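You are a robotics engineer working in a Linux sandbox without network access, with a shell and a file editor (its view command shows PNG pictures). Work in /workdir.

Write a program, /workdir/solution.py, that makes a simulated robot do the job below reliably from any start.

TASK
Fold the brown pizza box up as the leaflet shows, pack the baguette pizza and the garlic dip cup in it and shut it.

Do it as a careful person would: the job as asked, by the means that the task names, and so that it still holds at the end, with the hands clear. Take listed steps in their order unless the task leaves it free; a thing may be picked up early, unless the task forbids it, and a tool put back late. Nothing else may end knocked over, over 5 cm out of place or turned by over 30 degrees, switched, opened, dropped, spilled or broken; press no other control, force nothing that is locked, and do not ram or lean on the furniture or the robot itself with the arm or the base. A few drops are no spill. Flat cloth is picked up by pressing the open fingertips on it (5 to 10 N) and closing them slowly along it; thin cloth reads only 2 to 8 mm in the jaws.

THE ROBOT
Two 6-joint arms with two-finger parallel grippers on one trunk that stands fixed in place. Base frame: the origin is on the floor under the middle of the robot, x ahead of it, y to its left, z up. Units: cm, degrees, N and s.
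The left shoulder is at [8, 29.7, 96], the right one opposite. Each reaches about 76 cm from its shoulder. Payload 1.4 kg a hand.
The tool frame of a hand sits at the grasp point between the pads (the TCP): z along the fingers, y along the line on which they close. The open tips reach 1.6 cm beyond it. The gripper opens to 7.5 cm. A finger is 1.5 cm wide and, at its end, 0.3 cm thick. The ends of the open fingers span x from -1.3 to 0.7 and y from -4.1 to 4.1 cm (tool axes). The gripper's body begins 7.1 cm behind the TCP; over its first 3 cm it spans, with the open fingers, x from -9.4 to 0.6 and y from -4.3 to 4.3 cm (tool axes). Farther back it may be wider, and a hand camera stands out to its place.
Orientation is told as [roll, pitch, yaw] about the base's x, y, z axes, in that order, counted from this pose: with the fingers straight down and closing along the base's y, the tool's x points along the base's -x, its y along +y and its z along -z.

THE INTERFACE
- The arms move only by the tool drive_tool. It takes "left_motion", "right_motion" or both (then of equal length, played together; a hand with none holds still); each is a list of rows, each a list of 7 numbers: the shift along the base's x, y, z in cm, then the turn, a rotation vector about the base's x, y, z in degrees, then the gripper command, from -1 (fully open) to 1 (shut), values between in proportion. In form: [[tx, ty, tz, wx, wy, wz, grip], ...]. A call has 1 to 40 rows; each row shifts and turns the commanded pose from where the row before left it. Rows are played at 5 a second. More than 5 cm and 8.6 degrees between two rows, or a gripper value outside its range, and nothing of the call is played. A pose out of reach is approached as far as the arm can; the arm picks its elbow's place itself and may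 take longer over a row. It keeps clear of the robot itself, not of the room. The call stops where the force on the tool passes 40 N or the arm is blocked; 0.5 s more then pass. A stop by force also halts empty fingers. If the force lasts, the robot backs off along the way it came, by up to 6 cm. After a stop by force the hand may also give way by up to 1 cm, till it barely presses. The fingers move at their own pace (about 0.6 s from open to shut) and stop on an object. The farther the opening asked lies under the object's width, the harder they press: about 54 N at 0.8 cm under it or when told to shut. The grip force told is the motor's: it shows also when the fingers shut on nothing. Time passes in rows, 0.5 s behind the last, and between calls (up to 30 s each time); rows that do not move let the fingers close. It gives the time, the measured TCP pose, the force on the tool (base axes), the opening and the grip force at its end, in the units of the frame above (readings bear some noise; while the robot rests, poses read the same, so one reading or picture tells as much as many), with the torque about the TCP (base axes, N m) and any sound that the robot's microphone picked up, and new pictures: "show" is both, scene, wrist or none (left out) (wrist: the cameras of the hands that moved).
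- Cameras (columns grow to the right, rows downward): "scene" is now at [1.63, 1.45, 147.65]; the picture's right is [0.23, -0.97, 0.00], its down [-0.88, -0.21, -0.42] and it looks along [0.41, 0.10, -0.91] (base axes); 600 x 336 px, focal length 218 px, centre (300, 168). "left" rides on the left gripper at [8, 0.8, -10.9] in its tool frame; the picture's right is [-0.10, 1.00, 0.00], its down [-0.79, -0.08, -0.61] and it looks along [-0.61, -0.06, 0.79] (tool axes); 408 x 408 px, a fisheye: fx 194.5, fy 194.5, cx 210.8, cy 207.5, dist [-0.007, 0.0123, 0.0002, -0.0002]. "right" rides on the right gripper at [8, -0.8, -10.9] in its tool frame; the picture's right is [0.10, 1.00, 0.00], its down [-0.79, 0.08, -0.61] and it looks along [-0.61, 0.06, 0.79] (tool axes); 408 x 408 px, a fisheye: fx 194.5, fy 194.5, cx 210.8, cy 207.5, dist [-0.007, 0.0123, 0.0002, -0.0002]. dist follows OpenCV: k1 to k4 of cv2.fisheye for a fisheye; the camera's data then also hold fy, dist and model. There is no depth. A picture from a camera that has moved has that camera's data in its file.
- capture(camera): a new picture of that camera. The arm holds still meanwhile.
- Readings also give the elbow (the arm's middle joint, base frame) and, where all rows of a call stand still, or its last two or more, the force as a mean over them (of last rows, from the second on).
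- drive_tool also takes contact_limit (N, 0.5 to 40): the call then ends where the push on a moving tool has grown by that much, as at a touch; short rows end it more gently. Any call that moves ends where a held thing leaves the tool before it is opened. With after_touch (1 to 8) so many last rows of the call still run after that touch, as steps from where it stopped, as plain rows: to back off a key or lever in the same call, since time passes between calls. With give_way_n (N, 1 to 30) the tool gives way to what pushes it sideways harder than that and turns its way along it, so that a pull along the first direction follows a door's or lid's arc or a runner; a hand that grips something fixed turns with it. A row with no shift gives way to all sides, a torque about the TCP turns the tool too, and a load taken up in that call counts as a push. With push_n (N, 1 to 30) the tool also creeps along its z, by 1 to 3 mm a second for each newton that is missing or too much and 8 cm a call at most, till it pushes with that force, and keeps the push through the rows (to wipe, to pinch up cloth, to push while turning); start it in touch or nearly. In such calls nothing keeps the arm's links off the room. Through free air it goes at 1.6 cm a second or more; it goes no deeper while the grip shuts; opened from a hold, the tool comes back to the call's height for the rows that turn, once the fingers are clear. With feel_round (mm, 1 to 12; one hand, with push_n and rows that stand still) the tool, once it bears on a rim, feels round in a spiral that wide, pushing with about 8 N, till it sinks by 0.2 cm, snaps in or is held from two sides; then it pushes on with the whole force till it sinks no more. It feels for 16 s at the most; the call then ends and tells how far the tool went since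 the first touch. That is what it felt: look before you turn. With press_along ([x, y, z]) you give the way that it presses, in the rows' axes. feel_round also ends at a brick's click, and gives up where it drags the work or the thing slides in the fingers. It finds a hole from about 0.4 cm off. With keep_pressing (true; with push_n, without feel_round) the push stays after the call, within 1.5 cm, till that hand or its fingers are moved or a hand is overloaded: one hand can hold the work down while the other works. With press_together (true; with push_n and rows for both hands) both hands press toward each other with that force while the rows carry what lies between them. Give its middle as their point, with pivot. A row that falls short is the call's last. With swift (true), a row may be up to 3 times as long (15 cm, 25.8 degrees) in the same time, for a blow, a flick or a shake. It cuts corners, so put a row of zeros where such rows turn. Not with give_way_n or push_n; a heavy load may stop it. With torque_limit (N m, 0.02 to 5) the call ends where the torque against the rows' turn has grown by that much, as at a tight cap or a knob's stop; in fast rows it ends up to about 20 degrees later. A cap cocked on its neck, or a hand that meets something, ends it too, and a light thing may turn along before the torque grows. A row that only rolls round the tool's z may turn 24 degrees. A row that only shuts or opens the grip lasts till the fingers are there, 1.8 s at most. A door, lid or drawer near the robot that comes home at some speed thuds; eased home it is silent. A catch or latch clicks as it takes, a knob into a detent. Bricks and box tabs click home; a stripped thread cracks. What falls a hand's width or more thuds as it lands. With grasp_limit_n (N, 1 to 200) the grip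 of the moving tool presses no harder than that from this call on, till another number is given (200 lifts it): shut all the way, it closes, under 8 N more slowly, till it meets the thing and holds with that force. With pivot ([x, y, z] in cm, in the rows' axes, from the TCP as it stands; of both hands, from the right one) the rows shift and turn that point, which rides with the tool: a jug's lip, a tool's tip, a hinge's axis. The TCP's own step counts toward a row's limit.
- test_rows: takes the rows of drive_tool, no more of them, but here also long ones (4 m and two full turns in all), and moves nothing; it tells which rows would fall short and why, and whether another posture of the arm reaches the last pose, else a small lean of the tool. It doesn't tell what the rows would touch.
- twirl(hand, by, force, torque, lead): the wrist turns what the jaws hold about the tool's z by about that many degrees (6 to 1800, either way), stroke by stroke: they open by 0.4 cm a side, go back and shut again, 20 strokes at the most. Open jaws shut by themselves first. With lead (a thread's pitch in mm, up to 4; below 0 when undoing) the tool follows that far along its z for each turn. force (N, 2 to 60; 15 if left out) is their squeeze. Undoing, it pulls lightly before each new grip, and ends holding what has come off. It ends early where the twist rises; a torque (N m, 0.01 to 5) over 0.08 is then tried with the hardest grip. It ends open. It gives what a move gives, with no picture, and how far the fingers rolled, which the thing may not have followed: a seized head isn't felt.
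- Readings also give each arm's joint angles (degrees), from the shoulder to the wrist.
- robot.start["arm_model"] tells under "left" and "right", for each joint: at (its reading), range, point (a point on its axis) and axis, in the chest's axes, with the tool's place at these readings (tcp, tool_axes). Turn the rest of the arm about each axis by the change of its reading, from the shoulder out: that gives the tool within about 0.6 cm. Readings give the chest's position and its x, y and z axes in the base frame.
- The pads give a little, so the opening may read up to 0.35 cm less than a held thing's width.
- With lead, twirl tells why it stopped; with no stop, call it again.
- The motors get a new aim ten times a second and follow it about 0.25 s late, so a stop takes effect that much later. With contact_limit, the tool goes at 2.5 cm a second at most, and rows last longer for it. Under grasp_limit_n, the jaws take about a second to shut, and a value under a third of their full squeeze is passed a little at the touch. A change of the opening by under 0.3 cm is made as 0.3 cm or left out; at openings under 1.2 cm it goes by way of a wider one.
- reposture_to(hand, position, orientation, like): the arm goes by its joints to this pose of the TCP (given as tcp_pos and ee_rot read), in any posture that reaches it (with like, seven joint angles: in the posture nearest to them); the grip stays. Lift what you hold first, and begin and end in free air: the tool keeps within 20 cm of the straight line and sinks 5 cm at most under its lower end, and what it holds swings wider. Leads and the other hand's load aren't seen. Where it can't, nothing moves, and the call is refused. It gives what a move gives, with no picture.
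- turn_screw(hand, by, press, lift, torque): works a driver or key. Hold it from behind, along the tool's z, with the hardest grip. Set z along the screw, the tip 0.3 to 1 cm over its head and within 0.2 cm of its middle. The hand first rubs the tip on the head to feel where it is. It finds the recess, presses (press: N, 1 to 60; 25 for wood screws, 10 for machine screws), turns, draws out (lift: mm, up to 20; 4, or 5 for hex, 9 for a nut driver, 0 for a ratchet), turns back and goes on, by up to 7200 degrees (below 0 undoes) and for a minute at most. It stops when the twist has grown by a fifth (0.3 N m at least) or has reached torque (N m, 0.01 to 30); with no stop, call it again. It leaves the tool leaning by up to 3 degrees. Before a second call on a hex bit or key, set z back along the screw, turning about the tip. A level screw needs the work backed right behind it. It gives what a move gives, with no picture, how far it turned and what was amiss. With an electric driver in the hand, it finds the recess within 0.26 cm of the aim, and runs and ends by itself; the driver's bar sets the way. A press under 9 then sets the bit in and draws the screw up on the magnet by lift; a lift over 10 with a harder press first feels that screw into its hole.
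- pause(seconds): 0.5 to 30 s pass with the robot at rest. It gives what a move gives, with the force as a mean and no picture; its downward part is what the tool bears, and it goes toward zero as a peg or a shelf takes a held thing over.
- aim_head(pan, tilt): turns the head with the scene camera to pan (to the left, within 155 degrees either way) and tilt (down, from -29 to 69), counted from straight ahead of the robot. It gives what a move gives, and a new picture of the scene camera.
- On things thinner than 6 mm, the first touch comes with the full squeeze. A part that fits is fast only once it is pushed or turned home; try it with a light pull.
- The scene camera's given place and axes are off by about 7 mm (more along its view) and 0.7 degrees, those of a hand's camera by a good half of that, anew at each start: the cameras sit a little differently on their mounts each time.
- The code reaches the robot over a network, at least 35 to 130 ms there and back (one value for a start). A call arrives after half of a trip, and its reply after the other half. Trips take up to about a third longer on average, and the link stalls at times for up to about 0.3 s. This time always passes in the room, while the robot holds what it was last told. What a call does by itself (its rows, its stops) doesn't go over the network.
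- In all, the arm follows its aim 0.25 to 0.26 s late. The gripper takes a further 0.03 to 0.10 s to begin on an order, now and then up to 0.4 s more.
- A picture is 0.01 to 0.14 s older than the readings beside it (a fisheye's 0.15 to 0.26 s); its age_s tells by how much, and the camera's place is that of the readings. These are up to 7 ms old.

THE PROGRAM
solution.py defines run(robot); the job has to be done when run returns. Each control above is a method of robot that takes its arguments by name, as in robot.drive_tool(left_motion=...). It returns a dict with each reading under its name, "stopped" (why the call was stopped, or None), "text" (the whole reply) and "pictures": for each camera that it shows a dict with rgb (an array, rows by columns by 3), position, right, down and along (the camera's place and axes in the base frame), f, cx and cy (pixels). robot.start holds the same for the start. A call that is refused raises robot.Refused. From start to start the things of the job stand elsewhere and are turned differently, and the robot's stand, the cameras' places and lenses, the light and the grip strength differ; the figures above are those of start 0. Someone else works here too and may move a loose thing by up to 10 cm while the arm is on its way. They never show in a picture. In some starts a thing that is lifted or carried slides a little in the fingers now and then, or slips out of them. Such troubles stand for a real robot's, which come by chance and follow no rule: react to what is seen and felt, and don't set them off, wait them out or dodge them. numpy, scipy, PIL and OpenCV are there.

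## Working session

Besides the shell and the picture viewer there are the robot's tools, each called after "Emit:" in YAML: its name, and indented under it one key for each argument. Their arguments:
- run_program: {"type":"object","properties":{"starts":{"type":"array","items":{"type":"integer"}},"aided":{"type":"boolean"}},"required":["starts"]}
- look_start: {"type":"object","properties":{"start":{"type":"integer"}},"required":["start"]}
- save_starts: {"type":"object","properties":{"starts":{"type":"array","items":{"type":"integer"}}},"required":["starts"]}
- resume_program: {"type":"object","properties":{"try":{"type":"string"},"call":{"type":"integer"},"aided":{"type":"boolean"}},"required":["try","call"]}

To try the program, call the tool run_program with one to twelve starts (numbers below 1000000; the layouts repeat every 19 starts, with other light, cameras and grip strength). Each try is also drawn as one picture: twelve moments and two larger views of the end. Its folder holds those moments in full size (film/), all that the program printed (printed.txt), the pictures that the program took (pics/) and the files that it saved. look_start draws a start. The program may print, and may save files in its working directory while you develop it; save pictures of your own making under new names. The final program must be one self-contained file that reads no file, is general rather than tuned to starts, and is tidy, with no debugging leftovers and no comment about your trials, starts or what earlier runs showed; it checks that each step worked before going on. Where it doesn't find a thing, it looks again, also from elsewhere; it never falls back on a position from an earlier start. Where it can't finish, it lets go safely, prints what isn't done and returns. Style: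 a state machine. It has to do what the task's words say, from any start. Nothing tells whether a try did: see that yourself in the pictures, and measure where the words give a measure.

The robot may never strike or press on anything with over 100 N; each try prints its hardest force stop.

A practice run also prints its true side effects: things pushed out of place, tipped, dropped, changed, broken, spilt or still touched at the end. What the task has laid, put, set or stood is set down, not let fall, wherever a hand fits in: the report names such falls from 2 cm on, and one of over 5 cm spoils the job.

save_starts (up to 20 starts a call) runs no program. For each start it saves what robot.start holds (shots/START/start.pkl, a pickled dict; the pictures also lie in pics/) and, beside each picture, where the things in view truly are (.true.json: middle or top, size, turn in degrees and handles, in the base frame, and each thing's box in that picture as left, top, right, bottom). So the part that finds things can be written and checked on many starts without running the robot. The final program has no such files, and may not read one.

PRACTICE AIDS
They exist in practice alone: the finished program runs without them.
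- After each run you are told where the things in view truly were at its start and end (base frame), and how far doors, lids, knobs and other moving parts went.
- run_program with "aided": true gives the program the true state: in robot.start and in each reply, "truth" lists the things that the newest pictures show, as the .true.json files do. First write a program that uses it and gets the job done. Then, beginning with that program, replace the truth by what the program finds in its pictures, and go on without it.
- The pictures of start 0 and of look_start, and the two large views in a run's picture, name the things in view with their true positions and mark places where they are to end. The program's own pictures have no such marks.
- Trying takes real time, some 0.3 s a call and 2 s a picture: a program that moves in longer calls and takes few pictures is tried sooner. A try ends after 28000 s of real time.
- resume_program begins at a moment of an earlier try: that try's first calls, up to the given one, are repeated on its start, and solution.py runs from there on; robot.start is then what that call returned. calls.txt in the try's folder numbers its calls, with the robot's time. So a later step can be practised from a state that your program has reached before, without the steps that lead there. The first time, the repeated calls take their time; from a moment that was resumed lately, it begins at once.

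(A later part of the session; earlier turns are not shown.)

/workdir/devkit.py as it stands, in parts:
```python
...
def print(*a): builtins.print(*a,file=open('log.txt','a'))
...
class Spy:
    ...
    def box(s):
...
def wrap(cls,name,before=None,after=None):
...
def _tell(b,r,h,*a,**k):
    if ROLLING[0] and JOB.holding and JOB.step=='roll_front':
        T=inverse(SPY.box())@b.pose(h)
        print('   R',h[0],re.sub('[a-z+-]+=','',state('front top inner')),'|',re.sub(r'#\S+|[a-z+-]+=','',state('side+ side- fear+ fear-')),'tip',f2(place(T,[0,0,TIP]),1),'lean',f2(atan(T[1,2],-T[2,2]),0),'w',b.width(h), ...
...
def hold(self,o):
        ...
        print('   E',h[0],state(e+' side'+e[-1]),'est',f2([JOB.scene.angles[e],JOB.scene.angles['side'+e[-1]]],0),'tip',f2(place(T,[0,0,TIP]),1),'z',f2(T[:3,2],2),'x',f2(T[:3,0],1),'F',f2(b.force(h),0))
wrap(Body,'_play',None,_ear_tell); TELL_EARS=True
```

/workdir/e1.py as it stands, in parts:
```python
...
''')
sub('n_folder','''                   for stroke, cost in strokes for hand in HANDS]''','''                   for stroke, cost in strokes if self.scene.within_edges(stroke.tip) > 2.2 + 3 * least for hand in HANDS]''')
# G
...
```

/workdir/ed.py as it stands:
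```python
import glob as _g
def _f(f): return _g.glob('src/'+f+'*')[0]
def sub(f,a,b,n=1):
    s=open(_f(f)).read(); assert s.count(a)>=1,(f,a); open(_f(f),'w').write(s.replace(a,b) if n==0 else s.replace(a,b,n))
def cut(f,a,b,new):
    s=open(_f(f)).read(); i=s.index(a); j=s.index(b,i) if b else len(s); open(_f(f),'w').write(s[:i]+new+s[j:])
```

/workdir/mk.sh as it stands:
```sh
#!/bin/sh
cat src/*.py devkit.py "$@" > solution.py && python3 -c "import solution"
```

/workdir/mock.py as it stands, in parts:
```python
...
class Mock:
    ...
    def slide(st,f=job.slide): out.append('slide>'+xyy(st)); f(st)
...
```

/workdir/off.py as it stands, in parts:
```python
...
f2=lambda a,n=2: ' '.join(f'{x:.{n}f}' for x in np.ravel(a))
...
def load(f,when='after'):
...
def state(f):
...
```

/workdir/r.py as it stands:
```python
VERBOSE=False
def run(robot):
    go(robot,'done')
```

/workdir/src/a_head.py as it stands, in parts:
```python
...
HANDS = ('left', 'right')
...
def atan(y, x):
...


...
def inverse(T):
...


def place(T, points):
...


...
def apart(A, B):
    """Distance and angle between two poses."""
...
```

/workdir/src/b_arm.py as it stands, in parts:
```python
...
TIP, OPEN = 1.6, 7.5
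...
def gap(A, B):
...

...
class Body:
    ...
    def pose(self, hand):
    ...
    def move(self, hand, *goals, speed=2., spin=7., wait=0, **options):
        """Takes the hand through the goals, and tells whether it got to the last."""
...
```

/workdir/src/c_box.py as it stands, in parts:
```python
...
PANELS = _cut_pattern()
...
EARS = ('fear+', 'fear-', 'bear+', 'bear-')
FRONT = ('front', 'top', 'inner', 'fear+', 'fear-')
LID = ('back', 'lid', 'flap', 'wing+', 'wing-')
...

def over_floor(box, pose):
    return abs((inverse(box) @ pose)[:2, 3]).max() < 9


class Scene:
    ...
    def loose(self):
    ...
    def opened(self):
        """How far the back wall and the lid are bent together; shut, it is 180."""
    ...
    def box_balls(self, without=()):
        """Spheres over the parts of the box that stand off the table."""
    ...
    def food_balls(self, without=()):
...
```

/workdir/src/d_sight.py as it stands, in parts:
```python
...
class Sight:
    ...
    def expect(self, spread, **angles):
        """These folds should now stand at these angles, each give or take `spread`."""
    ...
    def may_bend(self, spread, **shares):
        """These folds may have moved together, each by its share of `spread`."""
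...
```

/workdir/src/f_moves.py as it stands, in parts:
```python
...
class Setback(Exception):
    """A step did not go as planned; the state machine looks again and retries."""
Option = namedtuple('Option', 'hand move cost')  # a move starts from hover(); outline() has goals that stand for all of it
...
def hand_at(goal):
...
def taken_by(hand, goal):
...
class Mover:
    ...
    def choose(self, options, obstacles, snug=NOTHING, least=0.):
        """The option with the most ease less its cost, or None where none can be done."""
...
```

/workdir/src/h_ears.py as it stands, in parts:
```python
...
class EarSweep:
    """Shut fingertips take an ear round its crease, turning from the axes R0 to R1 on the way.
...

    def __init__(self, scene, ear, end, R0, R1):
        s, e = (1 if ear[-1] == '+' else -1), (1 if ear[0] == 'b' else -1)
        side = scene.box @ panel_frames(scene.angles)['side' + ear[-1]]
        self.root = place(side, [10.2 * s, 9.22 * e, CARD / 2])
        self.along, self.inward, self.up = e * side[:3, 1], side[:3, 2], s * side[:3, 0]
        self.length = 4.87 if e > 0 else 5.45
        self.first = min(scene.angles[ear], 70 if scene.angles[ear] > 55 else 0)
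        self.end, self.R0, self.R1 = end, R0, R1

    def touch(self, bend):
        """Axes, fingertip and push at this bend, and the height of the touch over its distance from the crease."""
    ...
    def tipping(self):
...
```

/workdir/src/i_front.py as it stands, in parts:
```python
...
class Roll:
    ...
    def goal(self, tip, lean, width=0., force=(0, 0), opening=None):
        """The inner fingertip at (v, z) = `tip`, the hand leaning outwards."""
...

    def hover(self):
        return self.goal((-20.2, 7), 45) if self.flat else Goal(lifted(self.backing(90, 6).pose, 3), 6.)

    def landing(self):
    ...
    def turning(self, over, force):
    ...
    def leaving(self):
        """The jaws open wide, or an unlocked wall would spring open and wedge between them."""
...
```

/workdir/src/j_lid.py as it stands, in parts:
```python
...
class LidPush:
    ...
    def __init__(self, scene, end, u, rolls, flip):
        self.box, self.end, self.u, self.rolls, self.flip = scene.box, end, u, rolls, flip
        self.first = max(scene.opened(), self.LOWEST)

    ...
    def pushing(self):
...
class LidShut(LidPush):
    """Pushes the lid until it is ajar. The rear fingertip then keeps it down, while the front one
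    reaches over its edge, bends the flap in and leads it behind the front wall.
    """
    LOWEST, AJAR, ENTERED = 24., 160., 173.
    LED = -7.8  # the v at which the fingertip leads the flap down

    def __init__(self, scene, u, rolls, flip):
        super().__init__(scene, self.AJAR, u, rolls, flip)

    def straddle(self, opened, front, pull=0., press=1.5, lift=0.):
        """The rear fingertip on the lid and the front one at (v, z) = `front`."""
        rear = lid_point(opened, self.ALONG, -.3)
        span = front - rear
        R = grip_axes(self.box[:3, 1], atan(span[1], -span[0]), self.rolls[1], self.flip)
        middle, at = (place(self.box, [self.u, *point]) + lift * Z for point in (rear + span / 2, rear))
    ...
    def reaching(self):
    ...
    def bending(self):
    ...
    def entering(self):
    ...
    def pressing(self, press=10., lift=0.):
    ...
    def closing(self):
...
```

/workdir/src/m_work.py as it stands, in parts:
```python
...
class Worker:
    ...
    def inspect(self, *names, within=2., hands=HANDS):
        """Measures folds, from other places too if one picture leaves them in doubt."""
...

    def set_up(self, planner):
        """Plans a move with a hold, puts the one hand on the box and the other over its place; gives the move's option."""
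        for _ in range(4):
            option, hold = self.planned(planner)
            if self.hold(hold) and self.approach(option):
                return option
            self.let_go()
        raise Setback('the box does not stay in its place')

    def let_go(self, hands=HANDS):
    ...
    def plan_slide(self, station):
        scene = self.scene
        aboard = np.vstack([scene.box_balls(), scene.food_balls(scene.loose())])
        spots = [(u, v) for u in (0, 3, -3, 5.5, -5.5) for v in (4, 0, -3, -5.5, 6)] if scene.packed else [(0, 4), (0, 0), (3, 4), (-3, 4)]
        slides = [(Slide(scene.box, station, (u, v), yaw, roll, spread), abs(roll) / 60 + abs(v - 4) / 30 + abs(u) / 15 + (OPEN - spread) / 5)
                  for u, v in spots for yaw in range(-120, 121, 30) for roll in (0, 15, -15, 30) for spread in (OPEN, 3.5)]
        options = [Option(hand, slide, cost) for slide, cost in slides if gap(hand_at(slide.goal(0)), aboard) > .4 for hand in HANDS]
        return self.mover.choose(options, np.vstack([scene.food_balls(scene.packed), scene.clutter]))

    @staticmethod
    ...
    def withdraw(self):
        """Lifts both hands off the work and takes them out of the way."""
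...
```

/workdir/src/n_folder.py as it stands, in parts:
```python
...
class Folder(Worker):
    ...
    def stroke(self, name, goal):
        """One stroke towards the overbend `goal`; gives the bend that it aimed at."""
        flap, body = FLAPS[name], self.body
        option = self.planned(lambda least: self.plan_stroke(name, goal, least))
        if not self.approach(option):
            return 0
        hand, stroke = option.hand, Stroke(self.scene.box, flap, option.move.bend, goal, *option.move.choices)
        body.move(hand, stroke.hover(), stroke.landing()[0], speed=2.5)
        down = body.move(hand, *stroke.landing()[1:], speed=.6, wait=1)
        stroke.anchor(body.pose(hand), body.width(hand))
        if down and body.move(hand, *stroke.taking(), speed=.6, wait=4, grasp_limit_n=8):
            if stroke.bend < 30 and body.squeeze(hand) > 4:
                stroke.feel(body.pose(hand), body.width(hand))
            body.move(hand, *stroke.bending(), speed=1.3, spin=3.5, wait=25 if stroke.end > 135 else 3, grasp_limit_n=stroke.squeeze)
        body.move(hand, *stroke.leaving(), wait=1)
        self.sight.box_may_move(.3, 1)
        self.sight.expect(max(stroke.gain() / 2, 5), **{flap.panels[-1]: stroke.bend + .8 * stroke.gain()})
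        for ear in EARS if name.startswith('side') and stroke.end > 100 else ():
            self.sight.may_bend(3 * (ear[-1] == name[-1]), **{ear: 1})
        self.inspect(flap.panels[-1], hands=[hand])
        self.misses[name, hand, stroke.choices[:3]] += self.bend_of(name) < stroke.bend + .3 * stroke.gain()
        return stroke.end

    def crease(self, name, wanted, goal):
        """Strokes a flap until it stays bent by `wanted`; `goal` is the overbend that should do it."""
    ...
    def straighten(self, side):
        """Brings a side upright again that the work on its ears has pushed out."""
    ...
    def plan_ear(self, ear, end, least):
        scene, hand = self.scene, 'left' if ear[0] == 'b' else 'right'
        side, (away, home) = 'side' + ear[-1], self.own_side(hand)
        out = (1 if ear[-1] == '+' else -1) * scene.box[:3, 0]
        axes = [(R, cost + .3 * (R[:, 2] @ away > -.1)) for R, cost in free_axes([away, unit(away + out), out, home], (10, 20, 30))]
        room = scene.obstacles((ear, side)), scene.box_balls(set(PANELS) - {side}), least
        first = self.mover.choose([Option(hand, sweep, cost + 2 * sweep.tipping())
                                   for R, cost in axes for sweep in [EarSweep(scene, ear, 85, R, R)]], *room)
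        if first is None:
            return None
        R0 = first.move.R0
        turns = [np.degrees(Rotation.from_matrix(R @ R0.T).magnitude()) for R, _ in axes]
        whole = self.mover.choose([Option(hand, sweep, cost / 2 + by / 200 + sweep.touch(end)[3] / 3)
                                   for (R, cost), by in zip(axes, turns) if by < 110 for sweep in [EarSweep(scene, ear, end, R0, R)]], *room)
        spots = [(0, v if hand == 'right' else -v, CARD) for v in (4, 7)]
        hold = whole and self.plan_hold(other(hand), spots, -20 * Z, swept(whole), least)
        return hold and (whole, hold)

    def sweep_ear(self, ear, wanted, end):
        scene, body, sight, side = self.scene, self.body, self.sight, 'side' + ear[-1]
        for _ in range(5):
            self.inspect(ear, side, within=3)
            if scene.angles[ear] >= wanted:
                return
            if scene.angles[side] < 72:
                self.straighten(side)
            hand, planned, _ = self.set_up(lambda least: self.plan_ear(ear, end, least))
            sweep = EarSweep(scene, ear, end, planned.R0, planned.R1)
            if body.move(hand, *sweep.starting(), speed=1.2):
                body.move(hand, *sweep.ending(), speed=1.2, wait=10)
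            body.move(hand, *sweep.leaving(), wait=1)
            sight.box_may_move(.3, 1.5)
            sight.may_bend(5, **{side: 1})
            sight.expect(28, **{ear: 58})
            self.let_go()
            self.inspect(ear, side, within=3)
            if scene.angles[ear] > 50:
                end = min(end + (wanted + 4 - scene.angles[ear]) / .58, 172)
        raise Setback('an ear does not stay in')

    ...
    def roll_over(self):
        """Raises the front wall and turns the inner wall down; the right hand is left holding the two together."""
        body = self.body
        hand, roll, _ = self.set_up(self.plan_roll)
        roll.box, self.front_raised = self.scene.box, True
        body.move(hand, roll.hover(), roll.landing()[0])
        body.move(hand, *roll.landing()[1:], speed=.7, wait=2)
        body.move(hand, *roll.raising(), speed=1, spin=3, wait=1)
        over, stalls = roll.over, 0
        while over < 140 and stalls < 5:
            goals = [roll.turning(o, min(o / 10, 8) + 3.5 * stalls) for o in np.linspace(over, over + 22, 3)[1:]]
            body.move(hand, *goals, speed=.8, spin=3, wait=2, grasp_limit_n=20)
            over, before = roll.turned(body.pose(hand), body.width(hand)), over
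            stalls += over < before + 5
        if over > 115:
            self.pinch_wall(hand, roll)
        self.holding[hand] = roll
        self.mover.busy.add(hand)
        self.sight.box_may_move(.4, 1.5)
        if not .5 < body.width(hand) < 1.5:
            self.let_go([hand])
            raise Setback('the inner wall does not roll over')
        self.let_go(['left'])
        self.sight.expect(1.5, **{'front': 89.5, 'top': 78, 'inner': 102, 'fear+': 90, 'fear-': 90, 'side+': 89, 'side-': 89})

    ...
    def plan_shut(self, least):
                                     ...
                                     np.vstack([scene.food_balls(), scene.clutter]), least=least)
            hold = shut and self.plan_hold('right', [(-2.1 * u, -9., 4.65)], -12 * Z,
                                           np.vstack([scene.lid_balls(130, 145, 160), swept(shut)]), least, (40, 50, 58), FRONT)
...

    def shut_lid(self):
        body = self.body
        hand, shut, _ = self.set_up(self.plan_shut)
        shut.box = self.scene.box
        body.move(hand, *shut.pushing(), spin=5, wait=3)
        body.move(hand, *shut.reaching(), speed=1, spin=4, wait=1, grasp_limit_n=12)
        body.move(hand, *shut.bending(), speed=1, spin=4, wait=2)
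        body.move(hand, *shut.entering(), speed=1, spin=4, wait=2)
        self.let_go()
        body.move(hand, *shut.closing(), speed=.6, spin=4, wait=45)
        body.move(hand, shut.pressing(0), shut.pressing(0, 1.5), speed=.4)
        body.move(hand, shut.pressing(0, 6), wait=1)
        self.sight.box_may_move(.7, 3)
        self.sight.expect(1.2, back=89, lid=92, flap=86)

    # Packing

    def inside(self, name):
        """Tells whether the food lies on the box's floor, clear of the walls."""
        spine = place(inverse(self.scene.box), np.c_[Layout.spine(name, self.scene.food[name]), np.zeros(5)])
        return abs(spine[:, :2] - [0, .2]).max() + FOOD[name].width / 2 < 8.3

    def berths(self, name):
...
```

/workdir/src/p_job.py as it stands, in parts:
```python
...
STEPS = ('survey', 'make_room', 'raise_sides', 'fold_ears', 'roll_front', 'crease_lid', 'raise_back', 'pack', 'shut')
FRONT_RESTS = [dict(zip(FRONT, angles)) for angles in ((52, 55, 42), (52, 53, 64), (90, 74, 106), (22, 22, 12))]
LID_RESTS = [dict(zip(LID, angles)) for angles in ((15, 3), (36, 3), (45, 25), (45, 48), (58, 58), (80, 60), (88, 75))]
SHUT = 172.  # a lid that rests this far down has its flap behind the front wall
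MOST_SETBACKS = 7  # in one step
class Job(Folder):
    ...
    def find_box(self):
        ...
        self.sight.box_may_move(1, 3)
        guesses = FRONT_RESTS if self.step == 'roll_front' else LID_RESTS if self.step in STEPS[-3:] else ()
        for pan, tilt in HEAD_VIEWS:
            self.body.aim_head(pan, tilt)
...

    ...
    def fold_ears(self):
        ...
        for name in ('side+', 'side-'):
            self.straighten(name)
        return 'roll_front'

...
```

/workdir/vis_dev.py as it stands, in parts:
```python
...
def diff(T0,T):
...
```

```bash
cd /workdir; cut -c1-200 runs/087_start72/log.txt
```

```text
  #214 see l ok 131 0.92 0.2 -0.2 0.2 -0.5 bear-=-7/-11~2 bear+=-11/-19~2
   E r #217 fear+=-19 side+=89 est -20 89 tip 14.1 -12.1 5.8 z 0.19 0.28 -0.94 x -0.5 0.9 0.2 F 1 -0 1
  #218 see r ok 65 1.08 0.3 -0.1 0.2 -0.4 bear-=-8/-11~2 bear+=-11/-19~2
   E r #219 fear+=89 side+=84 est -19 88 tip 5.0 -9.9 1.7 z 0.19 0.30 -0.93 x -0.5 0.9 0.2 F -0 -0 -1
   E r #220 fear+=150 side+=77 est -19 88 tip 7.4 -6.3 2.2 z 0.22 0.31 -0.93 x -0.5 0.9 0.2 F -1 -1 -0
   E r #221 fear+=82 side+=77 est -19 88 tip 5.3 -11.6 6.2 z 0.18 0.28 -0.94 x -0.5 0.9 0.2 F 0 -0 0
  #225 see r ok 121 0.98 0.2 -0.0 0.2 -0.2 bear-=-8/-11~2 bear+=-12/-19~2
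EAR fear+ #225 
=== x at #225 t=540 #225 
SLIDE 36.2 19.2 1.8 -> 37.0 21.0 6.0
  slide from 36.2 19.2 1.8 ('left', '0 4', '0.9 -0.5 0.0', '0.0 0.0 -1.0')
  #229 see l ok 147 0.95 0.3 -0.1 0.2 -0.4 bear+=-16/-19~1
  #232 box moved 1.0 1.8 1.0
  #234 see s ok 182 1.00 0.2 -0.0 0.2 0.1 bear+=-16/-19~1
  #235 see l ok 148 1.01 0.2 -0.1 0.2 0.1 
  slid 37.2 20.9 3.1
  #237 see l ok 173 1.00 0.2 -0.0 0.2 0.1 
   E r #240 fear-=-11 side-=88 est -11 88 tip -12.2 -13.1 5.9 z -0.00 0.34 -0.94 x -0.1 -0.9 -0.3 F 1 -1 0
  #241 see r ok 165 0.96 0.2 -0.0 0.2 0.0 
   E r #242 fear-=22 side-=106 est -11 88 tip -7.7 -13.5 1.9 z -0.09 0.28 -0.96 x -0.1 -1.0 -0.3 F -4 -7 6
   E r #243 fear-=22 side-=108 est -11 88 tip -7.8 -13.7 2.8 z -0.11 -0.04 -0.99 x -0.1 -1.0 0.1 F -3 -10 6
   E r #244 fear-=4 side-=88 est -11 88 tip -5.7 -12.5 6.4 z -0.02 0.34 -0.94 x -0.1 -0.9 -0.3 F 1 1 -0
  #248 see l ok 136 0.99 0.2 -0.3 0.2 -0.1 
  #251 see l ok 161 0.99 0.1 -0.1 0.2 -0.1 
   E r #254 fear-=4 side-=88 est 5 88 tip -11.5 -13.4 6.1 z 0.00 0.34 -0.94 x -0.1 -0.9 -0.3 F -0 0 1
  #255 see r ok 159 0.98 0.1 -0.0 0.2 -0.0 
   E r #256 fear-=24 side-=102 est 5 88 tip -7.9 -13.5 1.9 z -0.09 0.27 -0.96 x -0.1 -1.0 -0.3 F -5 -8 7
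   E r #257 fear-=25 side-=103 est 5 88 tip -8.0 -13.7 2.8 z -0.11 -0.05 -0.99 x -0.1 -1.0 0.1 F -2 -11 6
   E r #258 fear-=8 side-=88 est 5 88 tip -6.0 -12.5 6.3 z -0.02 0.33 -0.94 x -0.1 -0.9 -0.3 F -2 -1 -0
  #262 see l ok 140 1.00 0.2 -0.2 0.2 -0.0 
  #265 see l ok 157 0.99 0.1 -0.1 0.2 -0.0 
   E r #268 fear-=8 side-=88 est 9 89 tip -11.6 -13.7 6.0 z 0.00 0.34 -0.94 x -0.1 -0.9 -0.3 F -0 0 1
  #269 see r ok 157 0.99 0.2 -0.1 0.2 0.0 
   E r #270 fear-=28 side-=99 est 9 89 tip -7.6 -13.5 2.0 z -0.09 0.27 -0.96 x -0.1 -1.0 -0.3 F -6 -9 5
   E r #271 fear-=28 side-=97 est 9 89 tip -8.1 -13.7 2.9 z -0.12 -0.04 -0.99 x -0.1 -1.0 0.1 F -2 -10 5
   E r #272 fear-=10 side-=88 est 9 89 tip -5.8 -12.7 6.3 z -0.02 0.34 -0.94 x -0.1 -0.9 -0.3 F -1 -0 -0
  #276 see l ok 138 0.99 0.1 -0.2 0.2 0.0 
  #279 see l ok 157 0.99 0.1 -0.1 0.2 0.1 
   E r #282 fear-=10 side-=88 est 11 89 tip -11.5 -13.8 5.9 z -0.00 0.34 -0.94 x -0.1 -0.9 -0.3 F -1 0 -0
  #283 see r ok 155 0.99 0.1 0.0 0.2 0.1 
   E r #284 fear-=29 side-=97 est 11 89 tip -7.9 -13.3 2.0 z -0.09 0.27 -0.96 x -0.1 -1.0 -0.3 F -6 -9 6
   E r #285 fear-=30 side-=96 est 11 89 tip -8.1 -13.6 2.9 z -0.12 -0.04 -0.99 x -0.1 -1.0 0.1 F -2 -10 7
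   E r #286 fear-=12 side-=88 est 11 89 tip -5.9 -12.4 6.3 z -0.02 0.34 -0.94 x -0.1 -0.9 -0.3 F -0 -0 -0
  #290 see l ok 139 0.99 0.1 -0.2 0.2 -0.1 
  #293 see l ok 156 0.98 0.0 -0.1 0.2 -0.1 
   E r #296 fear-=12 side-=88 est 13 89 tip -11.6 -13.6 6.0 z 0.00 0.34 -0.94 x -0.1 -0.9 -0.3 F 0 -0 1
  #297 see r ok 157 0.99 0.1 -0.1 0.2 0.0 
   E r #298 fear-=31 side-=96 est 13 89 tip -7.9 -13.2 2.0 z -0.09 0.27 -0.96 x -0.1 -1.0 -0.3 F -4 -8 5
   E r #299 fear-=32 side-=95 est 13 89 tip -8.2 -13.6 2.8 z -0.13 -0.04 -0.99 x -0.1 -1.0 0.1 F -2 -10 7
   E r #300 fear-=14 side-=88 est 13 89 tip -5.9 -12.4 6.4 z -0.01 0.34 -0.94 x -0.1 -0.9 -0.3 F -0 0 -0
  #304 see l ok 141 1.01 0.1 -0.2 0.2 0.1 
CRASH Setback('an ear does not stay in') sweep_ear: raise Setback('an ear does not stay in') < g: r=f(self,*a,**k) < g: r=f(self,*a,**k)
```

```bash
cd /workdir && cat mock.py | head -80; sed -n 1,148p src/b_arm.py | grep -n "SHUT_FINGERS" -A6 | head -40; grep -n "SHUT_FINGERS" src/a_head.py -A4
```

```text
# offline smoke test: ideal arm, no pictures.  mock.py until layouts...
import sys
exec(open('off.py').read())
NAMES={'baguette':'baguette pizza','cup':'garlic dip cup'}
xyy=lambda T: f2([T[0,3],T[1,3],atan(T[1,0],T[0,0])],0)
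class Mock:
    class Refused(Exception): pass
    def __init__(s,k):
        s.start=pickle.load(open(f'shots/{k}/start.pkl','rb')); s.r=dict(s.start,stopped=None,text='heard: click, click'); s.t=0; s.n=0; s.P={}
    def aim_head(s,**a): return dict(s.r)
    def pause(s,seconds): s.t+=seconds; return dict(s.r)
    def capture(s,camera): return s.start
    def drive_tool(s,**a):
        s.n+=1
        for h in HANDS:
            rows=a.get(h+'_motion')
            if rows is None: continue
            assert 1<=len(rows)<=40
            T=s.P.get(h,frame(Rotation.from_euler('xyz',s.r[h+'_ee_rot'],degrees=True).as_matrix()@FINGERS_DOWN,s.r[h+'_tcp_pos']))
            for r in rows:
                assert np.linalg.norm(r[:3])<5 and np.linalg.norm(r[3:6])<8.6 and abs(r[6])<=1
                T=frame(Rotation.from_rotvec(r[3:6],degrees=True).as_matrix()@T[:3,:3],T[:3,3]+r[:3])
            s.P[h]=T; s.r[h+'_tcp_pos']=list(T[:3,3]); s.r[h+'_ee_rot']=list(Rotation.from_matrix(T[:3,:3]@FINGERS_DOWN).as_euler('xyz',degrees=True))
            s.r[h+'_gripper_width']=(1-rows[-1][6])*OPEN/2; n=len(rows)
        s.t+=n/5+.7
        return dict(s.r)
real_find=find_food
def trial(k,until):
    global find_food
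    m=Mock(k); job=Job(m); S,sc=job.sight,job.scene; find_food=real_find
    f=glob.glob(f'runs/*_start{k}/shot_0004.pkl')
    if f: S0,sh,d=load(f[-1]); S.state=S0.state.copy(); S._publish()
    else: sh=S.shoot('scene'); S.reconsider(sh,())
    T={t['name']:t for f in glob.glob(f'shots/{k}/pics/*.true.json') for t in json.load(open(f))['things']}
    for n,N in NAMES.items():
        if N in T: sc.food[n]=frame(turn(Z,T[N]['yaw']*(n!='cup')),[*T[N]['centre'][:2],sc.table])
    for n in FOOD:
        p=real_find(S,sh,n,sc.table)
        if p is not None: sc.food[n]=p
    map_bench(S,sh); out=[f'{k}: edge {sc.front_edge} {sc.right_edge}']
    def observe(shot,**a): m.t+=.3; S.doubt=np.diag(np.minimum(np.diag(S.doubt),1)); return True
    S.observe=observe; S.shoot=lambda c: c; S.camera=lambda shot,state=None: frame(np.eye(3),[45,0,140]); job.spot_food=lambda s: None; find_food=lambda s,shot,n,foot,near=None,**k: sc.food.get(n)
    job.recover=None; job.find_box=lambda: job.withdraw(); job.check_held=lambda h,n: None
    def slide(st,f=job.slide): out.append('slide>'+xyy(st)); f(st)
    def carry(n,p,f=job.bring): out.append(n[:3]+' '+xyy(sc.food[n])+f' ({len(p)})'); f(n,p); out[-1]+='>'+xyy(sc.food[n])
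    job.slide,job.bring=slide,carry
    Stroke.anchor=lambda *a: None
    def pw(h,roll,f=job.pinch_wall): f(h,roll); job.body.reading[h+'_gripper_width']=m.r[h+'_gripper_width']=.9; job.body.clicks=-4; out.append(f'roll {roll.u} {roll.roll}')
    job.pinch_wall=pw
    if 'patch_mock' in globals(): patch_mock(job,m,out)
    st='make_room'; t=time.time()
    try:
        for h in HANDS: job.mover.park(h)
        for _ in range(25):
            if st in (until,'done'): break
            st=getattr(job,st)()
    except Setback as e:
        out.append(f'SETBACK in {st}: {e}'); pickle.dump((vars(sc),S.state),open(f'/tmp/fail{k}.pkl','wb'))
    if os.environ.get('DRAW'): draw(job,k)
    print(' | '.join(out),f'[{m.n} calls {m.t:.0f}s cpu {time.time()-t:.0f}s]',flush=True)
import os
ims=[]
def draw(job,k):
    sc=job.scene; im=np.full((280,440,3),255,np.uint8); q=lambda x,y:(int((70-y)*4),int((85-x)*4))
    cv2.line(im,q(sc.front_edge,80),q(sc.front_edge,sc.right_edge),(255,0,0)); cv2.line(im,q(85,sc.right_edge),q(sc.front_edge,sc.right_edge),(255,0,0))
    for b in np.vstack([sc.clutter[sc.clutter[:,2]<sc.table+2],sc.food_balls()]): cv2.circle(im,q(*b[:2]),int(4*b[3]),(0,0,255))
    for p in place(sc.box,sc.box_points()): cv2.circle(im,q(*p[:2]),1,(200,120,0))
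    cv2.putText(im,str(k),(4,16),0,.6,(0,0,0),2); ims.append(im); grid(list(ims),3)
if os.path.exists('mock2.py'): exec(open('mock2.py').read())
for k in sys.argv[2:]: trial(int(k),sys.argv[1])
10:SHUT_FINGERS = np.array([(x, s * (.3 + .28 * up), -up) for up in np.arange(0, 4.5, .25)
11-                         for x in np.linspace(.6, -.6 - .9 * up, 4) for s in (-1, 1)])  # their hull, from the tip
12-Links = namedtuple('Links', 'tool axes points')
13-
14-
15-def other(hand):
16-    return HANDS[hand == 'left']
```

```bash
cd /workdir && cat > t.py <<'E'
exec(open('off.py').read())
for f in sorted(glob.glob('runs/08[45]_start*')):
    L=open(f+'/log.txt').read().split('\n')
    st=[l for l in L if l.startswith('=== fold_ears')]
    if not st: continue
    n=int(st[0].split('#')[1].split()[0])
    try: job=state(f+f'/state_{n}.pkl')
    except Exception as e: print(f,e); continue
    out=[]
    for ear in EARS:
        p=job.plan_ear(ear,145,0.)
        out.append(f'{ear} '+(f'{p[0].move.tipping():.2f}/{p[0].move.touch(20)[3]:.2f}' if p else '-'))
    ears=[l.split('#')[1].split()[0] for l in L if l.startswith('EAR')]
    print(f[5:],f2(job.scene.box[:2,3],0),f2(atan(job.scene.box[1,0],job.scene.box[0,0]),0),*out,'| calls',np.diff([n]+list(map(int,ears)))[:6],flush=True)
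E
time python3 t.py
```

```text
084_start59 40 15 5 fear+ 0.36/0.47 fear- 0.31/0.28 bear+ 0.46/0.71 bear- 0.36/0.39 | calls [14 14 18 16]
084_start60 37 19 -1 fear+ 0.87/1.13 fear- 0.50/0.50 bear+ 0.47/0.74 bear- 0.50/0.38 | calls [17 14 14 15]
084_start61 39 15 1 fear+ 0.40/0.55 fear- 0.49/0.50 bear+ 0.51/0.71 bear- 0.34/0.37 | calls [13 14 15 17]
084_start62 38 16 -6 fear+ 0.31/0.21 fear- 0.82/1.05 bear+ 0.29/0.31 bear- 0.34/0.36 | calls [19 14 17 15]
084_start63 39 17 2 fear+ 0.40/0.54 fear- 0.28/0.29 bear+ 0.46/0.70 bear- 0.34/0.37 | calls [16 16 15 15]
084_start64 40 17 3 fear+ 0.37/0.48 fear- 0.28/0.27 bear+ 0.40/0.56 bear- 0.34/0.37 | calls [14 14 18 17]
084_start65 39 14 6 fear+ 0.37/0.48 fear- 0.34/0.50 bear+ 0.29/0.31 bear- 0.36/0.39 | calls [13 14 19 13]
084_start66 39 14 -1 fear+ 0.26/0.27 fear- 0.49/0.50 bear+ 0.53/0.73 bear- 0.50/0.38 | calls [16 14 17 15]
084_start67 40 15 -1 fear+ 0.41/0.57 fear- 0.53/0.62 bear+ 0.54/0.74 bear- 0.34/0.37 | calls [19 16 19 14]
084_start68 37 5 5 fear+ 0.26/0.28 fear- 0.51/0.86 bear+ 0.50/0.65 bear- 0.60/0.87 | calls [13 14 14 15]
084_start70 40 14 0 fear+ 0.37/0.61 fear- 0.49/0.50 bear+ 0.30/0.32 bear- 0.34/0.37 | calls [16 14 18 16]
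085_start71 39 14 1 fear+ 0.37/0.61 fear- 0.39/0.50 bear+ 0.29/0.31 bear- 0.40/0.57 | calls [13 14 15 17]
085_start72 36 19 2 fear+ 0.43/0.61 fear- 0.98/1.20 bear+ 0.36/0.32 bear- 0.48/0.77 | calls [14 82 15 17 14]
085_start73 39 16 2 fear+ 0.26/0.27 fear- 0.53/0.62 bear+ 0.38/0.25 bear- 0.36/0.39 | calls [13 14 14 17]
085_start74 39 15 4 fear+ 0.37/0.47 fear- 0.31/0.27 bear+ 0.43/0.67 bear- 0.32/0.57 | calls [13 14 14 14]
085_start75 45 17 2 fear+ 0.35/0.43 fear- 0.31/0.28 bear+ 0.61/0.93 bear- 0.34/0.37 | calls [14 18 18 14]
085_start76 40 15 -1 fear+ 0.40/0.55 fear- 0.31/0.45 bear+ 0.38/0.25 bear- 0.34/0.37 | calls [16 17 19 16]
085_start77 40 15 -1 fear+ 0.36/0.60 fear- 0.31/0.45 bear+ 0.38/0.26 bear- 0.34/0.37 | calls [16 25 11 11 11 11]
085_start78 39 17 3 fear+ 0.37/0.48 fear- 0.31/0.27 bear+ 0.40/0.56 bear- 0.32/0.57 | calls [14 15 14 15]
085_start79 36 18 -2 fear+ 0.84/0.83 fear- 0.86/1.04 bear+ 0.31/0.23 bear- 0.47/0.76 | calls [16 29 19 17]
085_start80 39 16 2 fear+ 0.42/0.60 fear- 0.48/0.49 bear+ 0.63/0.96 bear- 0.34/0.37 | calls [14 14 16 14]
085_start81 40 13 -5 fear+ 0.32/0.22 fear- 0.28/0.52 bear+ 0.29/0.31 bear- 0.36/0.31 | calls [16 14 17 14]
085_start88 45 14 -1 fear+ 0.35/0.44 fear- 0.31/0.31 bear+ 0.64/0.98 bear- 0.34/0.37 | calls [14 13 17 14]
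real	0m19.301s
user	0m19.282s
sys	0m0.084s
```

```bash
cd /workdir && for f in runs/08[45]_start*; do echo -n "${f#runs/} "; grep "^   R r" $f/log.txt | awk '{l=0; for(i=1;i<=NF;i++){if($i=="lean")l=$(i+1); if($i=="F"){fy=$(i+2);fz=$(i+3)}; if($i=="w")w=$(i+1)}; if(w>1.5 && l<45 && l>1) printf "%d:%d ", $5+$6, fz}'; echo; done
```

```text
084_start59 63:4 92:5 113:5 136:5 
084_start60 65:5 94:6 108:6 132:1 136:1 136:2 161:0 179:3 179:1 
084_start61 60:4 84:7 94:10 102:7 115:6 136:4 
084_start62 64:4 90:7 105:7 131:6 
084_start63 63:4 88:8 101:9 116:6 141:2 151:0 
084_start64 59:4 83:4 106:4 128:5 148:3 135:2 
084_start65 65:5 103:4 122:6 146:6 150:2 
084_start66 62:4 89:6 111:4 138:1 
084_start67 65:4 98:6 115:6 135:6 154:6 168:10 149:3 
084_start68 71:4 94:9 118:4 146:1 
084_start69 
084_start70 64:5 94:5 114:6 136:5 156:1 
085_start71 62:4 89:5 103:7 118:6 136:6 158:-1 
085_start72 60:6 79:7 91:10 94:8 99:14 100:16 103:19 134:1 
085_start73 66:4 101:5 119:6 145:0 
085_start74 66:5 97:5 118:5 143:5 157:-1 
085_start75 68:5 98:6 115:7 136:7 
085_start76 71:6 91:10 107:7 124:5 145:0 
085_start77 
085_start78 61:4 89:5 117:4 143:5 160:-1 166:-1 
085_start79 58:4 90:6 110:4 134:4 
085_start80 65:4 94:7 113:6 136:4 156:5 
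085_start81 66:4 94:5 109:6 129:1 143:7 155:-1 161:-2 
085_start88 70:5 95:8 117:5 143:0 
```

```bash
cd /workdir && cat > t.py <<'E'
exec(open('off.py').read())
import builtins; builtins.CLASSES=globals()
for f in sorted(glob.glob('runs/08[45]_start*')):
    L=open(f+'/log.txt').read().split('\n')
    st=[l for l in L if l.startswith('=== fold_ears')]
    if not st: continue
    n=int(st[0].split('#')[1].split()[0])
    _,ang,T,tag,job=pickle.load(open(f+f'/state_{n}.pkl','rb'))
    print(f[5:],*[f'{e} {ang[e]:.0f}/{job.scene.angles[e]:.0f}' for e in EARS+('side+','side-')], 'ends', [l.split(' end ')[1].split()[0] for l in L[:L.index(st[0])] if l.startswith('STROKE')])
E
python3 t.py
```

```text
084_start59 fear+ -10/-11 fear- -17/-16 bear+ -10/-2 bear- -17/-11 side+ 87/86 side- 88/88 ends ['30', '60', '110', '110', '132', '152', '160', '30', '60', '110', '132', '152', '157']
084_start60 fear+ -10/-10 fear- -14/-2 bear+ -10/-7 bear- -14/-2 side+ 84/84 side- 86/86 ends ['30', '60', '110', '110', '132', '152', '30', '60', '110', '110', '132', '152']
084_start61 fear+ -8/-8 fear- -10/-9 bear+ -8/-3 bear- -10/-3 side+ 84/84 side- 85/85 ends ['30', '60', '110', '110', '132', '152', '30', '60', '110', '132', '152']
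084_start62 fear+ -7/-7 fear- -8/-7 bear+ -7/-4 bear- -8/-6 side+ 86/86 side- 84/85 ends ['30', '60', '110', '132', '152', '162', '30', '60', '110', '132', '152']
084_start63 fear+ -8/-9 fear- -16/-1 bear+ -8/-4 bear- -16/-1 side+ 84/83 side- 86/86 ends ['30', '60', '110', '132', '152', '30', '60', '110', '132', '152']
084_start64 fear+ -17/-18 fear- -8/-3 bear+ -16/-15 bear- -8/-3 side+ 88/88 side- 84/85 ends ['30', '60', '110', '132', '152', '156', '30', '60', '110', '132', '152']
084_start65 fear+ -19/-20 fear- -18/-16 bear+ -19/-4 bear- -18/-10 side+ 89/88 side- 88/89 ends ['30', '60', '110', '132', '152', '157', '30', '60', '110', '110', '132', '152', '156']
084_start66 fear+ -19/-18 fear- -10/-9 bear+ -19/-4 bear- -10/-4 side+ 89/88 side- 85/85 ends ['30', '60', '110', '110', '132', '152', '157', '30', '60', '110', '132', '152']
084_start67 fear+ -19/-19 fear- -16/-1 bear+ -19/-5 bear- -16/-0 side+ 89/88 side- 86/86 ends ['30', '60', '110', '110', '132', '152', '158', '30', '60', '110', '132', '152']
084_start68 fear+ -12/-12 fear- -8/-8 bear+ -12/-5 bear- -8/-4 side+ 85/85 side- 84/85 ends ['30', '60', '110', '132', '152', '30', '60', '110', '132', '152']
084_start70 fear+ -14/-14 fear- -8/-8 bear+ -14/-6 bear- -8/-5 side+ 88/87 side- 84/85 ends ['30', '60', '110', '110', '132', '152', '157', '30', '60', '110', '132', '152']
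085_start71 fear+ -7/-7 fear- -13/-1 bear+ -7/-1 bear- -13/-0 side+ 86/86 side- 86/87 ends ['30', '60', '110', '110', '132', '152', '162', '30', '60', '110', '132', '152']
085_start72 fear+ -19/-20 fear- -11/-11 bear+ -19/-9 bear- -11/-5 side+ 89/89 side- 88/88 ends ['30', '60', '110', '110', '132', '152', '156', '30', '60', '110', '132', '152', '159']
085_start73 fear+ -10/-11 fear- -16/-15 bear+ -10/-3 bear- -16/-7 side+ 86/86 side- 88/89 ends ['30', '60', '110', '110', '132', '152', '159', '30', '60', '110', '132', '152', '157']
085_start74 fear+ -11/-12 fear- -11/-10 bear+ -11/-8 bear- -11/-5 side+ 88/87 side- 85/86 ends ['30', '60', '110', '110', '132', '152', '158', '30', '60', '110', '132', '152']
085_start75 fear+ -10/-10 fear- -17/-0 bear+ -10/-7 bear- -17/0 side+ 84/85 side- 87/88 ends ['30', '60', '110', '110', '132', '152', '30', '60', '110', '132', '152']
085_start76 fear+ -10/-10 fear- -16/-1 bear+ -10/-5 bear- -16/-1 side+ 84/84 side- 86/86 ends ['30', '60', '110', '132', '152', '30', '60', '110', '132', '152']
085_start77 fear+ -11/-11 fear- -18/-0 bear+ -11/-6 bear- -18/0 side+ 85/85 side- 86/86 ends ['30', '60', '110', '132', '152', '30', '60', '110', '132', '152']
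085_start78 fear+ -18/-19 fear- -15/-1 bear+ -18/-11 bear- -15/-2 side+ 89/88 side- 86/86 ends ['30', '60', '110', '110', '132', '152', '158', '30', '60', '110', '132', '152']
085_start79 fear+ -19/-20 fear- -20/-6 bear+ -19/-18 bear- -20/-6 side+ 88/89 side- 89/88 ends ['30', '30', '60', '110', '132', '152', '157', '30', '60', '110', '132', '152', '158']
085_start80 fear+ -18/-19 fear- -10/-9 bear+ -18/-7 bear- -10/-4 side+ 88/88 side- 85/85 ends ['30', '60', '110', '132', '152', '156', '30', '30', '60', '30', '60', '110', '110', '132', '152']
085_start81 fear+ -8/-8 fear- -9/-8 bear+ -8/-7 bear- -9/-5 side+ 87/87 side- 86/86 ends ['30', '60', '110', '110', '132', '152', '160', '30', '60', '110', '132', '152']
085_start88 fear+ -16/-16 fear- -10/-10 bear+ -16/-13 bear- -10/-3 side+ 88/88 side- 85/86 ends ['30', '60', '110', '132', '152', '158', '30', '60', '110', '132', '152']
```

```bash
cd /workdir && cat > /tmp/e.py <<'E'
exec(open('ed.py').read())
# ears
sub('n_folder','''        for ear in EARS if name.startswith('side') and stroke.end > 100 else ():
            self.sight.may_bend(3 * (ear[-1] == name[-1]), **{ear: 1})
''','''        if name.startswith('side') and stroke.end > 140:  # the floor has bent its ears back
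            self.sight.expect(4.5, **dict.fromkeys(ears_of(name), EarSweep.SPLAYED))
''')
sub('c_box','''def over_floor(''','''def ears_of(side):
    return [ear for ear in EARS if PANELS[ear].parent == side]


def over_floor(''')
sub('h_ears','''    """

    def __init__(self, scene, ear, end, R0, R1):''','''    """
    SPLAYED = -14.  # how an ear stands before it is folded
    MOST_TIPPING = .72

    def __init__(self, scene, ear, end, R0, R1):''')
sub('n_folder','''        first = self.mover.choose([Option(hand, sweep, cost + 2 * sweep.tipping())
                                   for R, cost in axes for sweep in [EarSweep(scene, ear, 85, R, R)]], *room)''',
'''        starts = [(sweep, cost, sweep.tipping()) for R, cost in axes for sweep in [EarSweep(scene, ear, 85, R, R)]]
        first = self.mover.choose([Option(hand, sweep, cost + 2 * tipping) for sweep, cost, tipping in starts
                                   if tipping < sweep.MOST_TIPPING], *room)''')
sub('n_folder','''            if scene.angles[side] < 72:
                self.straighten(side)
''','''            if scene.angles[side] < 72 and max(map(scene.angles.get, ears_of(side))) < 30:
                self.crease(side, 82, 150)
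            elif scene.angles[side] < 72:
                self.straighten(side)
''')
sub('p_job','''            self.straighten(name)
        return 'roll_front\'''','''            self.straighten(name)
        for ear in EARS:  # one that was only wedged against the floor may have come free
            self.sight.may_bend(14, **{ear: 1})
        self.inspect(*EARS, within=3.5)
        if min(map(self.scene.angles.get, EARS)) < 64:
            raise Setback('an ear has sprung back')
        return 'roll_front\'''')
# roll
sub('n_folder','''        while over < 140 and stalls < 5:
            goals = [roll.turning(o, min(o / 10, 8) + 3.5 * stalls)''','''        while over < 140 and stalls < 3:
            goals = [roll.turning(o, min(o / 10, 8) + 2.5 * stalls)''')
# guesses
cut('p_job','FRONT_RESTS =','SHUT = 172','''SIDE_RESTS = [{side: angle} for side in ('side+', 'side-') for angle in (20, 42, 64)]
FRONT_RESTS = [dict(zip(FRONT, angles)) for angles in ((52, 55, 42), (52, 53, 64), (90, 74, 106), (22, 22, 12))]
LID_RESTS = [dict(zip(LID, (*angles, 66))) for angles in ((15, 3), (36, 3), (45, 25), (45, 48), (58, 58), (82, 56), (88, 75))]
''')
sub('p_job','''        guesses = FRONT_RESTS if self.step == 'roll_front' else LID_RESTS if self.step in STEPS[-3:] else ()
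''','''        guesses = {'fold_ears': SIDE_RESTS, 'roll_front': FRONT_RESTS * self.front_raised, 'raise_back': LID_RESTS,
                   'pack': LID_RESTS, 'shut': LID_RESTS + [LidShut.HOME]}.get(self.step, ())
''')
# shut
sub('j_lid','''        self.first = max(scene.opened(), self.LOWEST)''','''        self.first = max(scene.opened() - max(scene.angles['lid'] - 14, 0) / 4, self.LOWEST)''')
sub('j_lid','''    LED = -7.8  # the v at which the fingertip leads the flap down
''','''    LED = -7.8  # the v at which the fingertip leads the flap down
    HOME, SPRUNG = {'back': 89, 'lid': 92, 'flap': 86}, {'back': 48, 'lid': 52}
''')
sub('n_folder',"[(-2.1 * u, -9., 4.65)]","[(-2.2 * u, -8.8, 4.65)]")
cut('n_folder','    def shut_lid(self):','    # Packing','''    def shut_lid(self):
        """Leads the flap in and presses the lid home; it backs out if the hand on the front wall loses its hold."""
        body = self.body
        hand, shut, _ = self.set_up(self.plan_shut)
        self.reseat('right')
        shut.box, seat, gone = self.scene.box, body.pose('right'), []
        body.move(hand, *shut.pushing(), spin=5, wait=3)
        for goals in (shut.reaching(), shut.bending(), shut.entering()):
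            gone += goals
            if not body.move(hand, *goals, speed=1, spin=4, wait=2, grasp_limit_n=12) or apart(seat, body.pose('right'))[0] > 1.1:
                body.move(hand, *gone[::-1], speed=1, spin=4)
                break
        else:
            self.let_go()
            body.move(hand, *shut.closing(), speed=.6, spin=4, wait=45)
            body.move(hand, shut.pressing(0), shut.pressing(0, 1.5), speed=.4)
        body.move(hand, *shut.leaving(78), speed=3, wait=1)
        self.sight.expect(1, **shut.SPRUNG)  # the hands must get clear even if the lid has followed them up
        self.withdraw()
        self.sight.expect(1.2, **shut.HOME)

''')
sub('m_work','''    def set_up(self, planner):''','''    def reseat(self, hand):
        """Sets a holding hand down anew if it has come to rest beside its spot."""
        press = self.holding[hand]
        spot = press.spot
        for _ in range(2):
            off = (press.bearing(self.body.pose(hand)) - spot) * [1, 1, 0]
            if abs(off[1]) < .25:
                return
            self.body.move(hand, press.goal(), press.goal(1))
            press.spot = press.spot - off
            self.body.move(hand, *press.landing(), speed=.7, wait=1)

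    def set_up(self, planner):''')
sub('f_moves','''    def hover(self):
        return self.goal(6)
''','''    def bearing(self, pose):
        """Where on the box a hand in this pose bears."""
        return place(inverse(self.box), place(pose, [0, 0, TIP]) + self.edge)

    def hover(self):
        return self.goal(6)
''')
sub('m_work','''        options = [Option(hand, slide, cost) for slide, cost in slides if gap(hand_at(slide.goal(0)), aboard) > .4 for hand in HANDS]
''','''        options = [Option(hand, slide, cost) for slide, cost in slides if gap(hand_at(slide.goal(0)), aboard) > .4 for hand in HANDS
                   if all(gap(taken_by(hand, goal), lid) > 1.5 for goal in (slide.hover(), slide.goal(0)))]
''')
sub('m_work','''        aboard = np.vstack([scene.box_balls(), scene.food_balls(scene.loose())])
''','''        aboard, lid = np.vstack([scene.box_balls(), scene.food_balls(scene.loose())]), scene.box_balls(set(PANELS) - set(LID))
''')
E
python3 /tmp/e.py && grep -n "def gap" -A5 src/*.py && time ./M done
```

```text
src/b_arm.py:145:def gap(A, B):
src/b_arm.py-146-    return (cdist(A[:, :3], B[:, :3]) - A[:, None, 3] - B[None, :, 3]).min(initial=99.)
src/b_arm.py-147-
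src/b_arm.py-148-
src/b_arm.py-149-Goal = namedtuple('Goal', 'pose width force at', defaults=[None] * 4)
src/b_arm.py-150-
0: edge 24.0 -17.5 | slide>40 15 2 | bag 42 -3 174 (273)>56 -7 -150 | roll -5 -15 | bag 56 -7 -150 (16)>39 16 -130 | cup 61 14 0 (1)>45 12 5 [335 calls 1196s cpu 18s]
2: edge 19.5 -18.5 | slide>40 15 2 | bag 30 -2 141 (2)>28 -10 120 | slide>40 17 2 | roll -5 -15 | bag 28 -10 120 (16)>41 18 140 | cup 58 -12 0 (1)>36 13 5 [343 calls 1275s cpu 21s]
4: edge 24.0 -12.5 | slide>40 15 2 | bag 40 -2 18 (13)>56 -9 0 | slide>40 19 -2 | slide>39 21 6 | roll -5 -15 | bag 56 -9 0 (16)>40 19 31 | cup 59 -0 0 (3)>34 25 -21 [347 calls 1246s cpu 25s]
6: edge 25.0 -17.0 | slide>40 17 2 | bag 37 -10 50 (3)>54 -6 60 | slide>41 19 -2 | roll -5 -15 | bag 54 -6 60 (16)>38 20 65 | cup 61 -10 0 (3)>45 15 27 [342 calls 1262s cpu 22s]
8: edge 24.0 -31.0 | slide>40 15 2 | slide>40 13 2 | roll -5 -15 | slide>41 11 2 | bag 55 -25 12 (16)>41 9 21 | cup 60 -8 0 (3)>37 16 -1 [339 calls 1252s cpu 21s]
10: edge 20.0 -25.0 | slide>40 15 2 | slide>41 17 6 | roll -5 -22 | bag 29 -17 166 (16)>38 17 119 | cup 46 -22 0 (3)>45 22 -23 [335 calls 1225s cpu 21s]
12: edge 35.0 -16.5 | slide>45 15 2 | bag 47 -7 20 (40)>61 -8 30 | roll -5 -22 | slide>47 13 2 | bag 61 -8 30 (16)>46 14 44 | cup 66 3 0 (1)>51 9 -31 [339 calls 1263s cpu 18s]
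14: edge 29.5 -26.5 | slide>40 17 2 | slide>40 15 -2 | slide>41 17 -2 | roll -5 -15 | slide>41 15 -2 | bag 43 -18 150 (16)>40 15 132 | cup 60 -13 0 (1)>45 19 27 [344 calls 1247s cpu 26s]
16: edge 20.0 -17.0 | slide>40 15 2 | cup 53 -1 0 (29)>30 -11 0 | bag 49 -10 20 (179)>56 -8 30 | slide>40 13 2 | roll -5 -15 | bag 56 -8 30 (16)>39 14 50 | cup 30 -11 0 (1)>45 10 5 [349 calls 1256s cpu 22s]
18: edge 34.5 -22.5 | slide>44 17 2 | slide>46 17 2 | slide>46 17 -2 | roll -5 -22 | bag 60 -16 26 (16)>46 15 17 | cup 42 -15 0 (3)>42 22 -5 [342 calls 1278s cpu 22s]
1: edge 31.5 -21.0 | slide>41 15 2 | bag 42 -14 46 (100)>42 -18 0 | slide>43 15 6 | roll -5 -22 | slide>45 17 6 | bag 42 -18 0 (16)>45 15 27 | cup 69 -14 0 (3)>40 21 5 [344 calls 1237s cpu 20s]
3: edge 20.0 -22.5 | slide>40 17 2 | roll -5 -15 | bag 30 -16 4 (16)>39 18 50 | cup 62 -15 0 (1)>45 14 5 [330 calls 1217s cpu 18s]
5: edge 30.5 -18.0 | slide>40 15 2 | bag 44 -9 141 (18)>56 -13 180 | slide>42 17 2 | roll -5 -15 | bag 56 -13 180 (16)>41 18 -136 | cup 65 -6 0 (1)>46 13 29 [342 calls 1226s cpu 20s]
7: edge 19.0 -16.5 | slide>40 17 2 | bag 38 -2 4 (107)>28 -8 -60 | slide>40 19 2 | roll -5 -15 | bag 28 -8 -60 (16)>41 20 -40 | cup 39 -14 0 (1)>36 15 5 [343 calls 1267s cpu 22s]
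9: edge 24.0 -22.0 | slide>40 15 2 | bag 39 -13 162 (58)>38 -17 180 | roll -5 -15 | bag 38 -17 180 (16)>39 16 -130 | cup 61 -10 0 (1)>45 12 35 [336 calls 1212s cpu 22s]
11: edge 24.0 -22.5 | slide>40 15 2 | bag 39 -14 106 (360)>38 -18 180 | roll -5 -15 | bag 38 -18 180 (16)>39 16 -130 | cup 64 -0 0 (1)>45 12 35 [336 calls 1211s cpu 21s]
13: edge 31.0 -22.5 | slide>41 15 2 | bag 40 -16 110 (72)>42 -18 180 | slide>42 17 6 | roll -5 -22 | slide>44 15 6 | bag 42 -18 180 (16)>43 16 -132 | cup 64 -11 0 (1)>48 11 33 [344 calls 1235s cpu 21s]
15: edge 23.0 -17.0 | slide>39 15 2 | bag 29 -8 39 (21)>56 -12 0 | cup 46 -5 0 (18)>28 -10 0 | slide>37 15 2 | slide>38 19 10 | roll -5 -15 | slide>39 17 10 | bag 56 -12 0 (16)>38 18 52 | cup 28 -10 0 (1)>44 14 7 [362 calls 1318s cpu 38s]
17: edge 23.0 -23.0 | slide>40 15 2 | bag 34 -10 176 (74)>34 -18 180 | slide>38 15 2 | slide>37 13 2 | slide>37 13 6 | slide>38 17 6 | slide>39 15 6 | roll -3 -22 | bag 34 -18 180 (16)>38 16 -126 | cup 60 -12 0 (1)>44 12 9 [365 calls 1332s cpu 31s]
real	3m41.369s
user	7m12.064s
sys	0m0.695s
```

```bash
cd /workdir && sed -i 's/TELL_EARS=True/TELL_EARS=False/' devkit.py && cat >> devkit.py <<'E'
wrap(Worker,'reseat',None,lambda s,r,h: print('  reseat',f2(s.holding[h].spot,1),'bears',f2(s.holding[h].bearing(s.body.pose(h)),1)))
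E
./mk.sh r.py && cp -r src old/src_088
```

```text
(no output)
```

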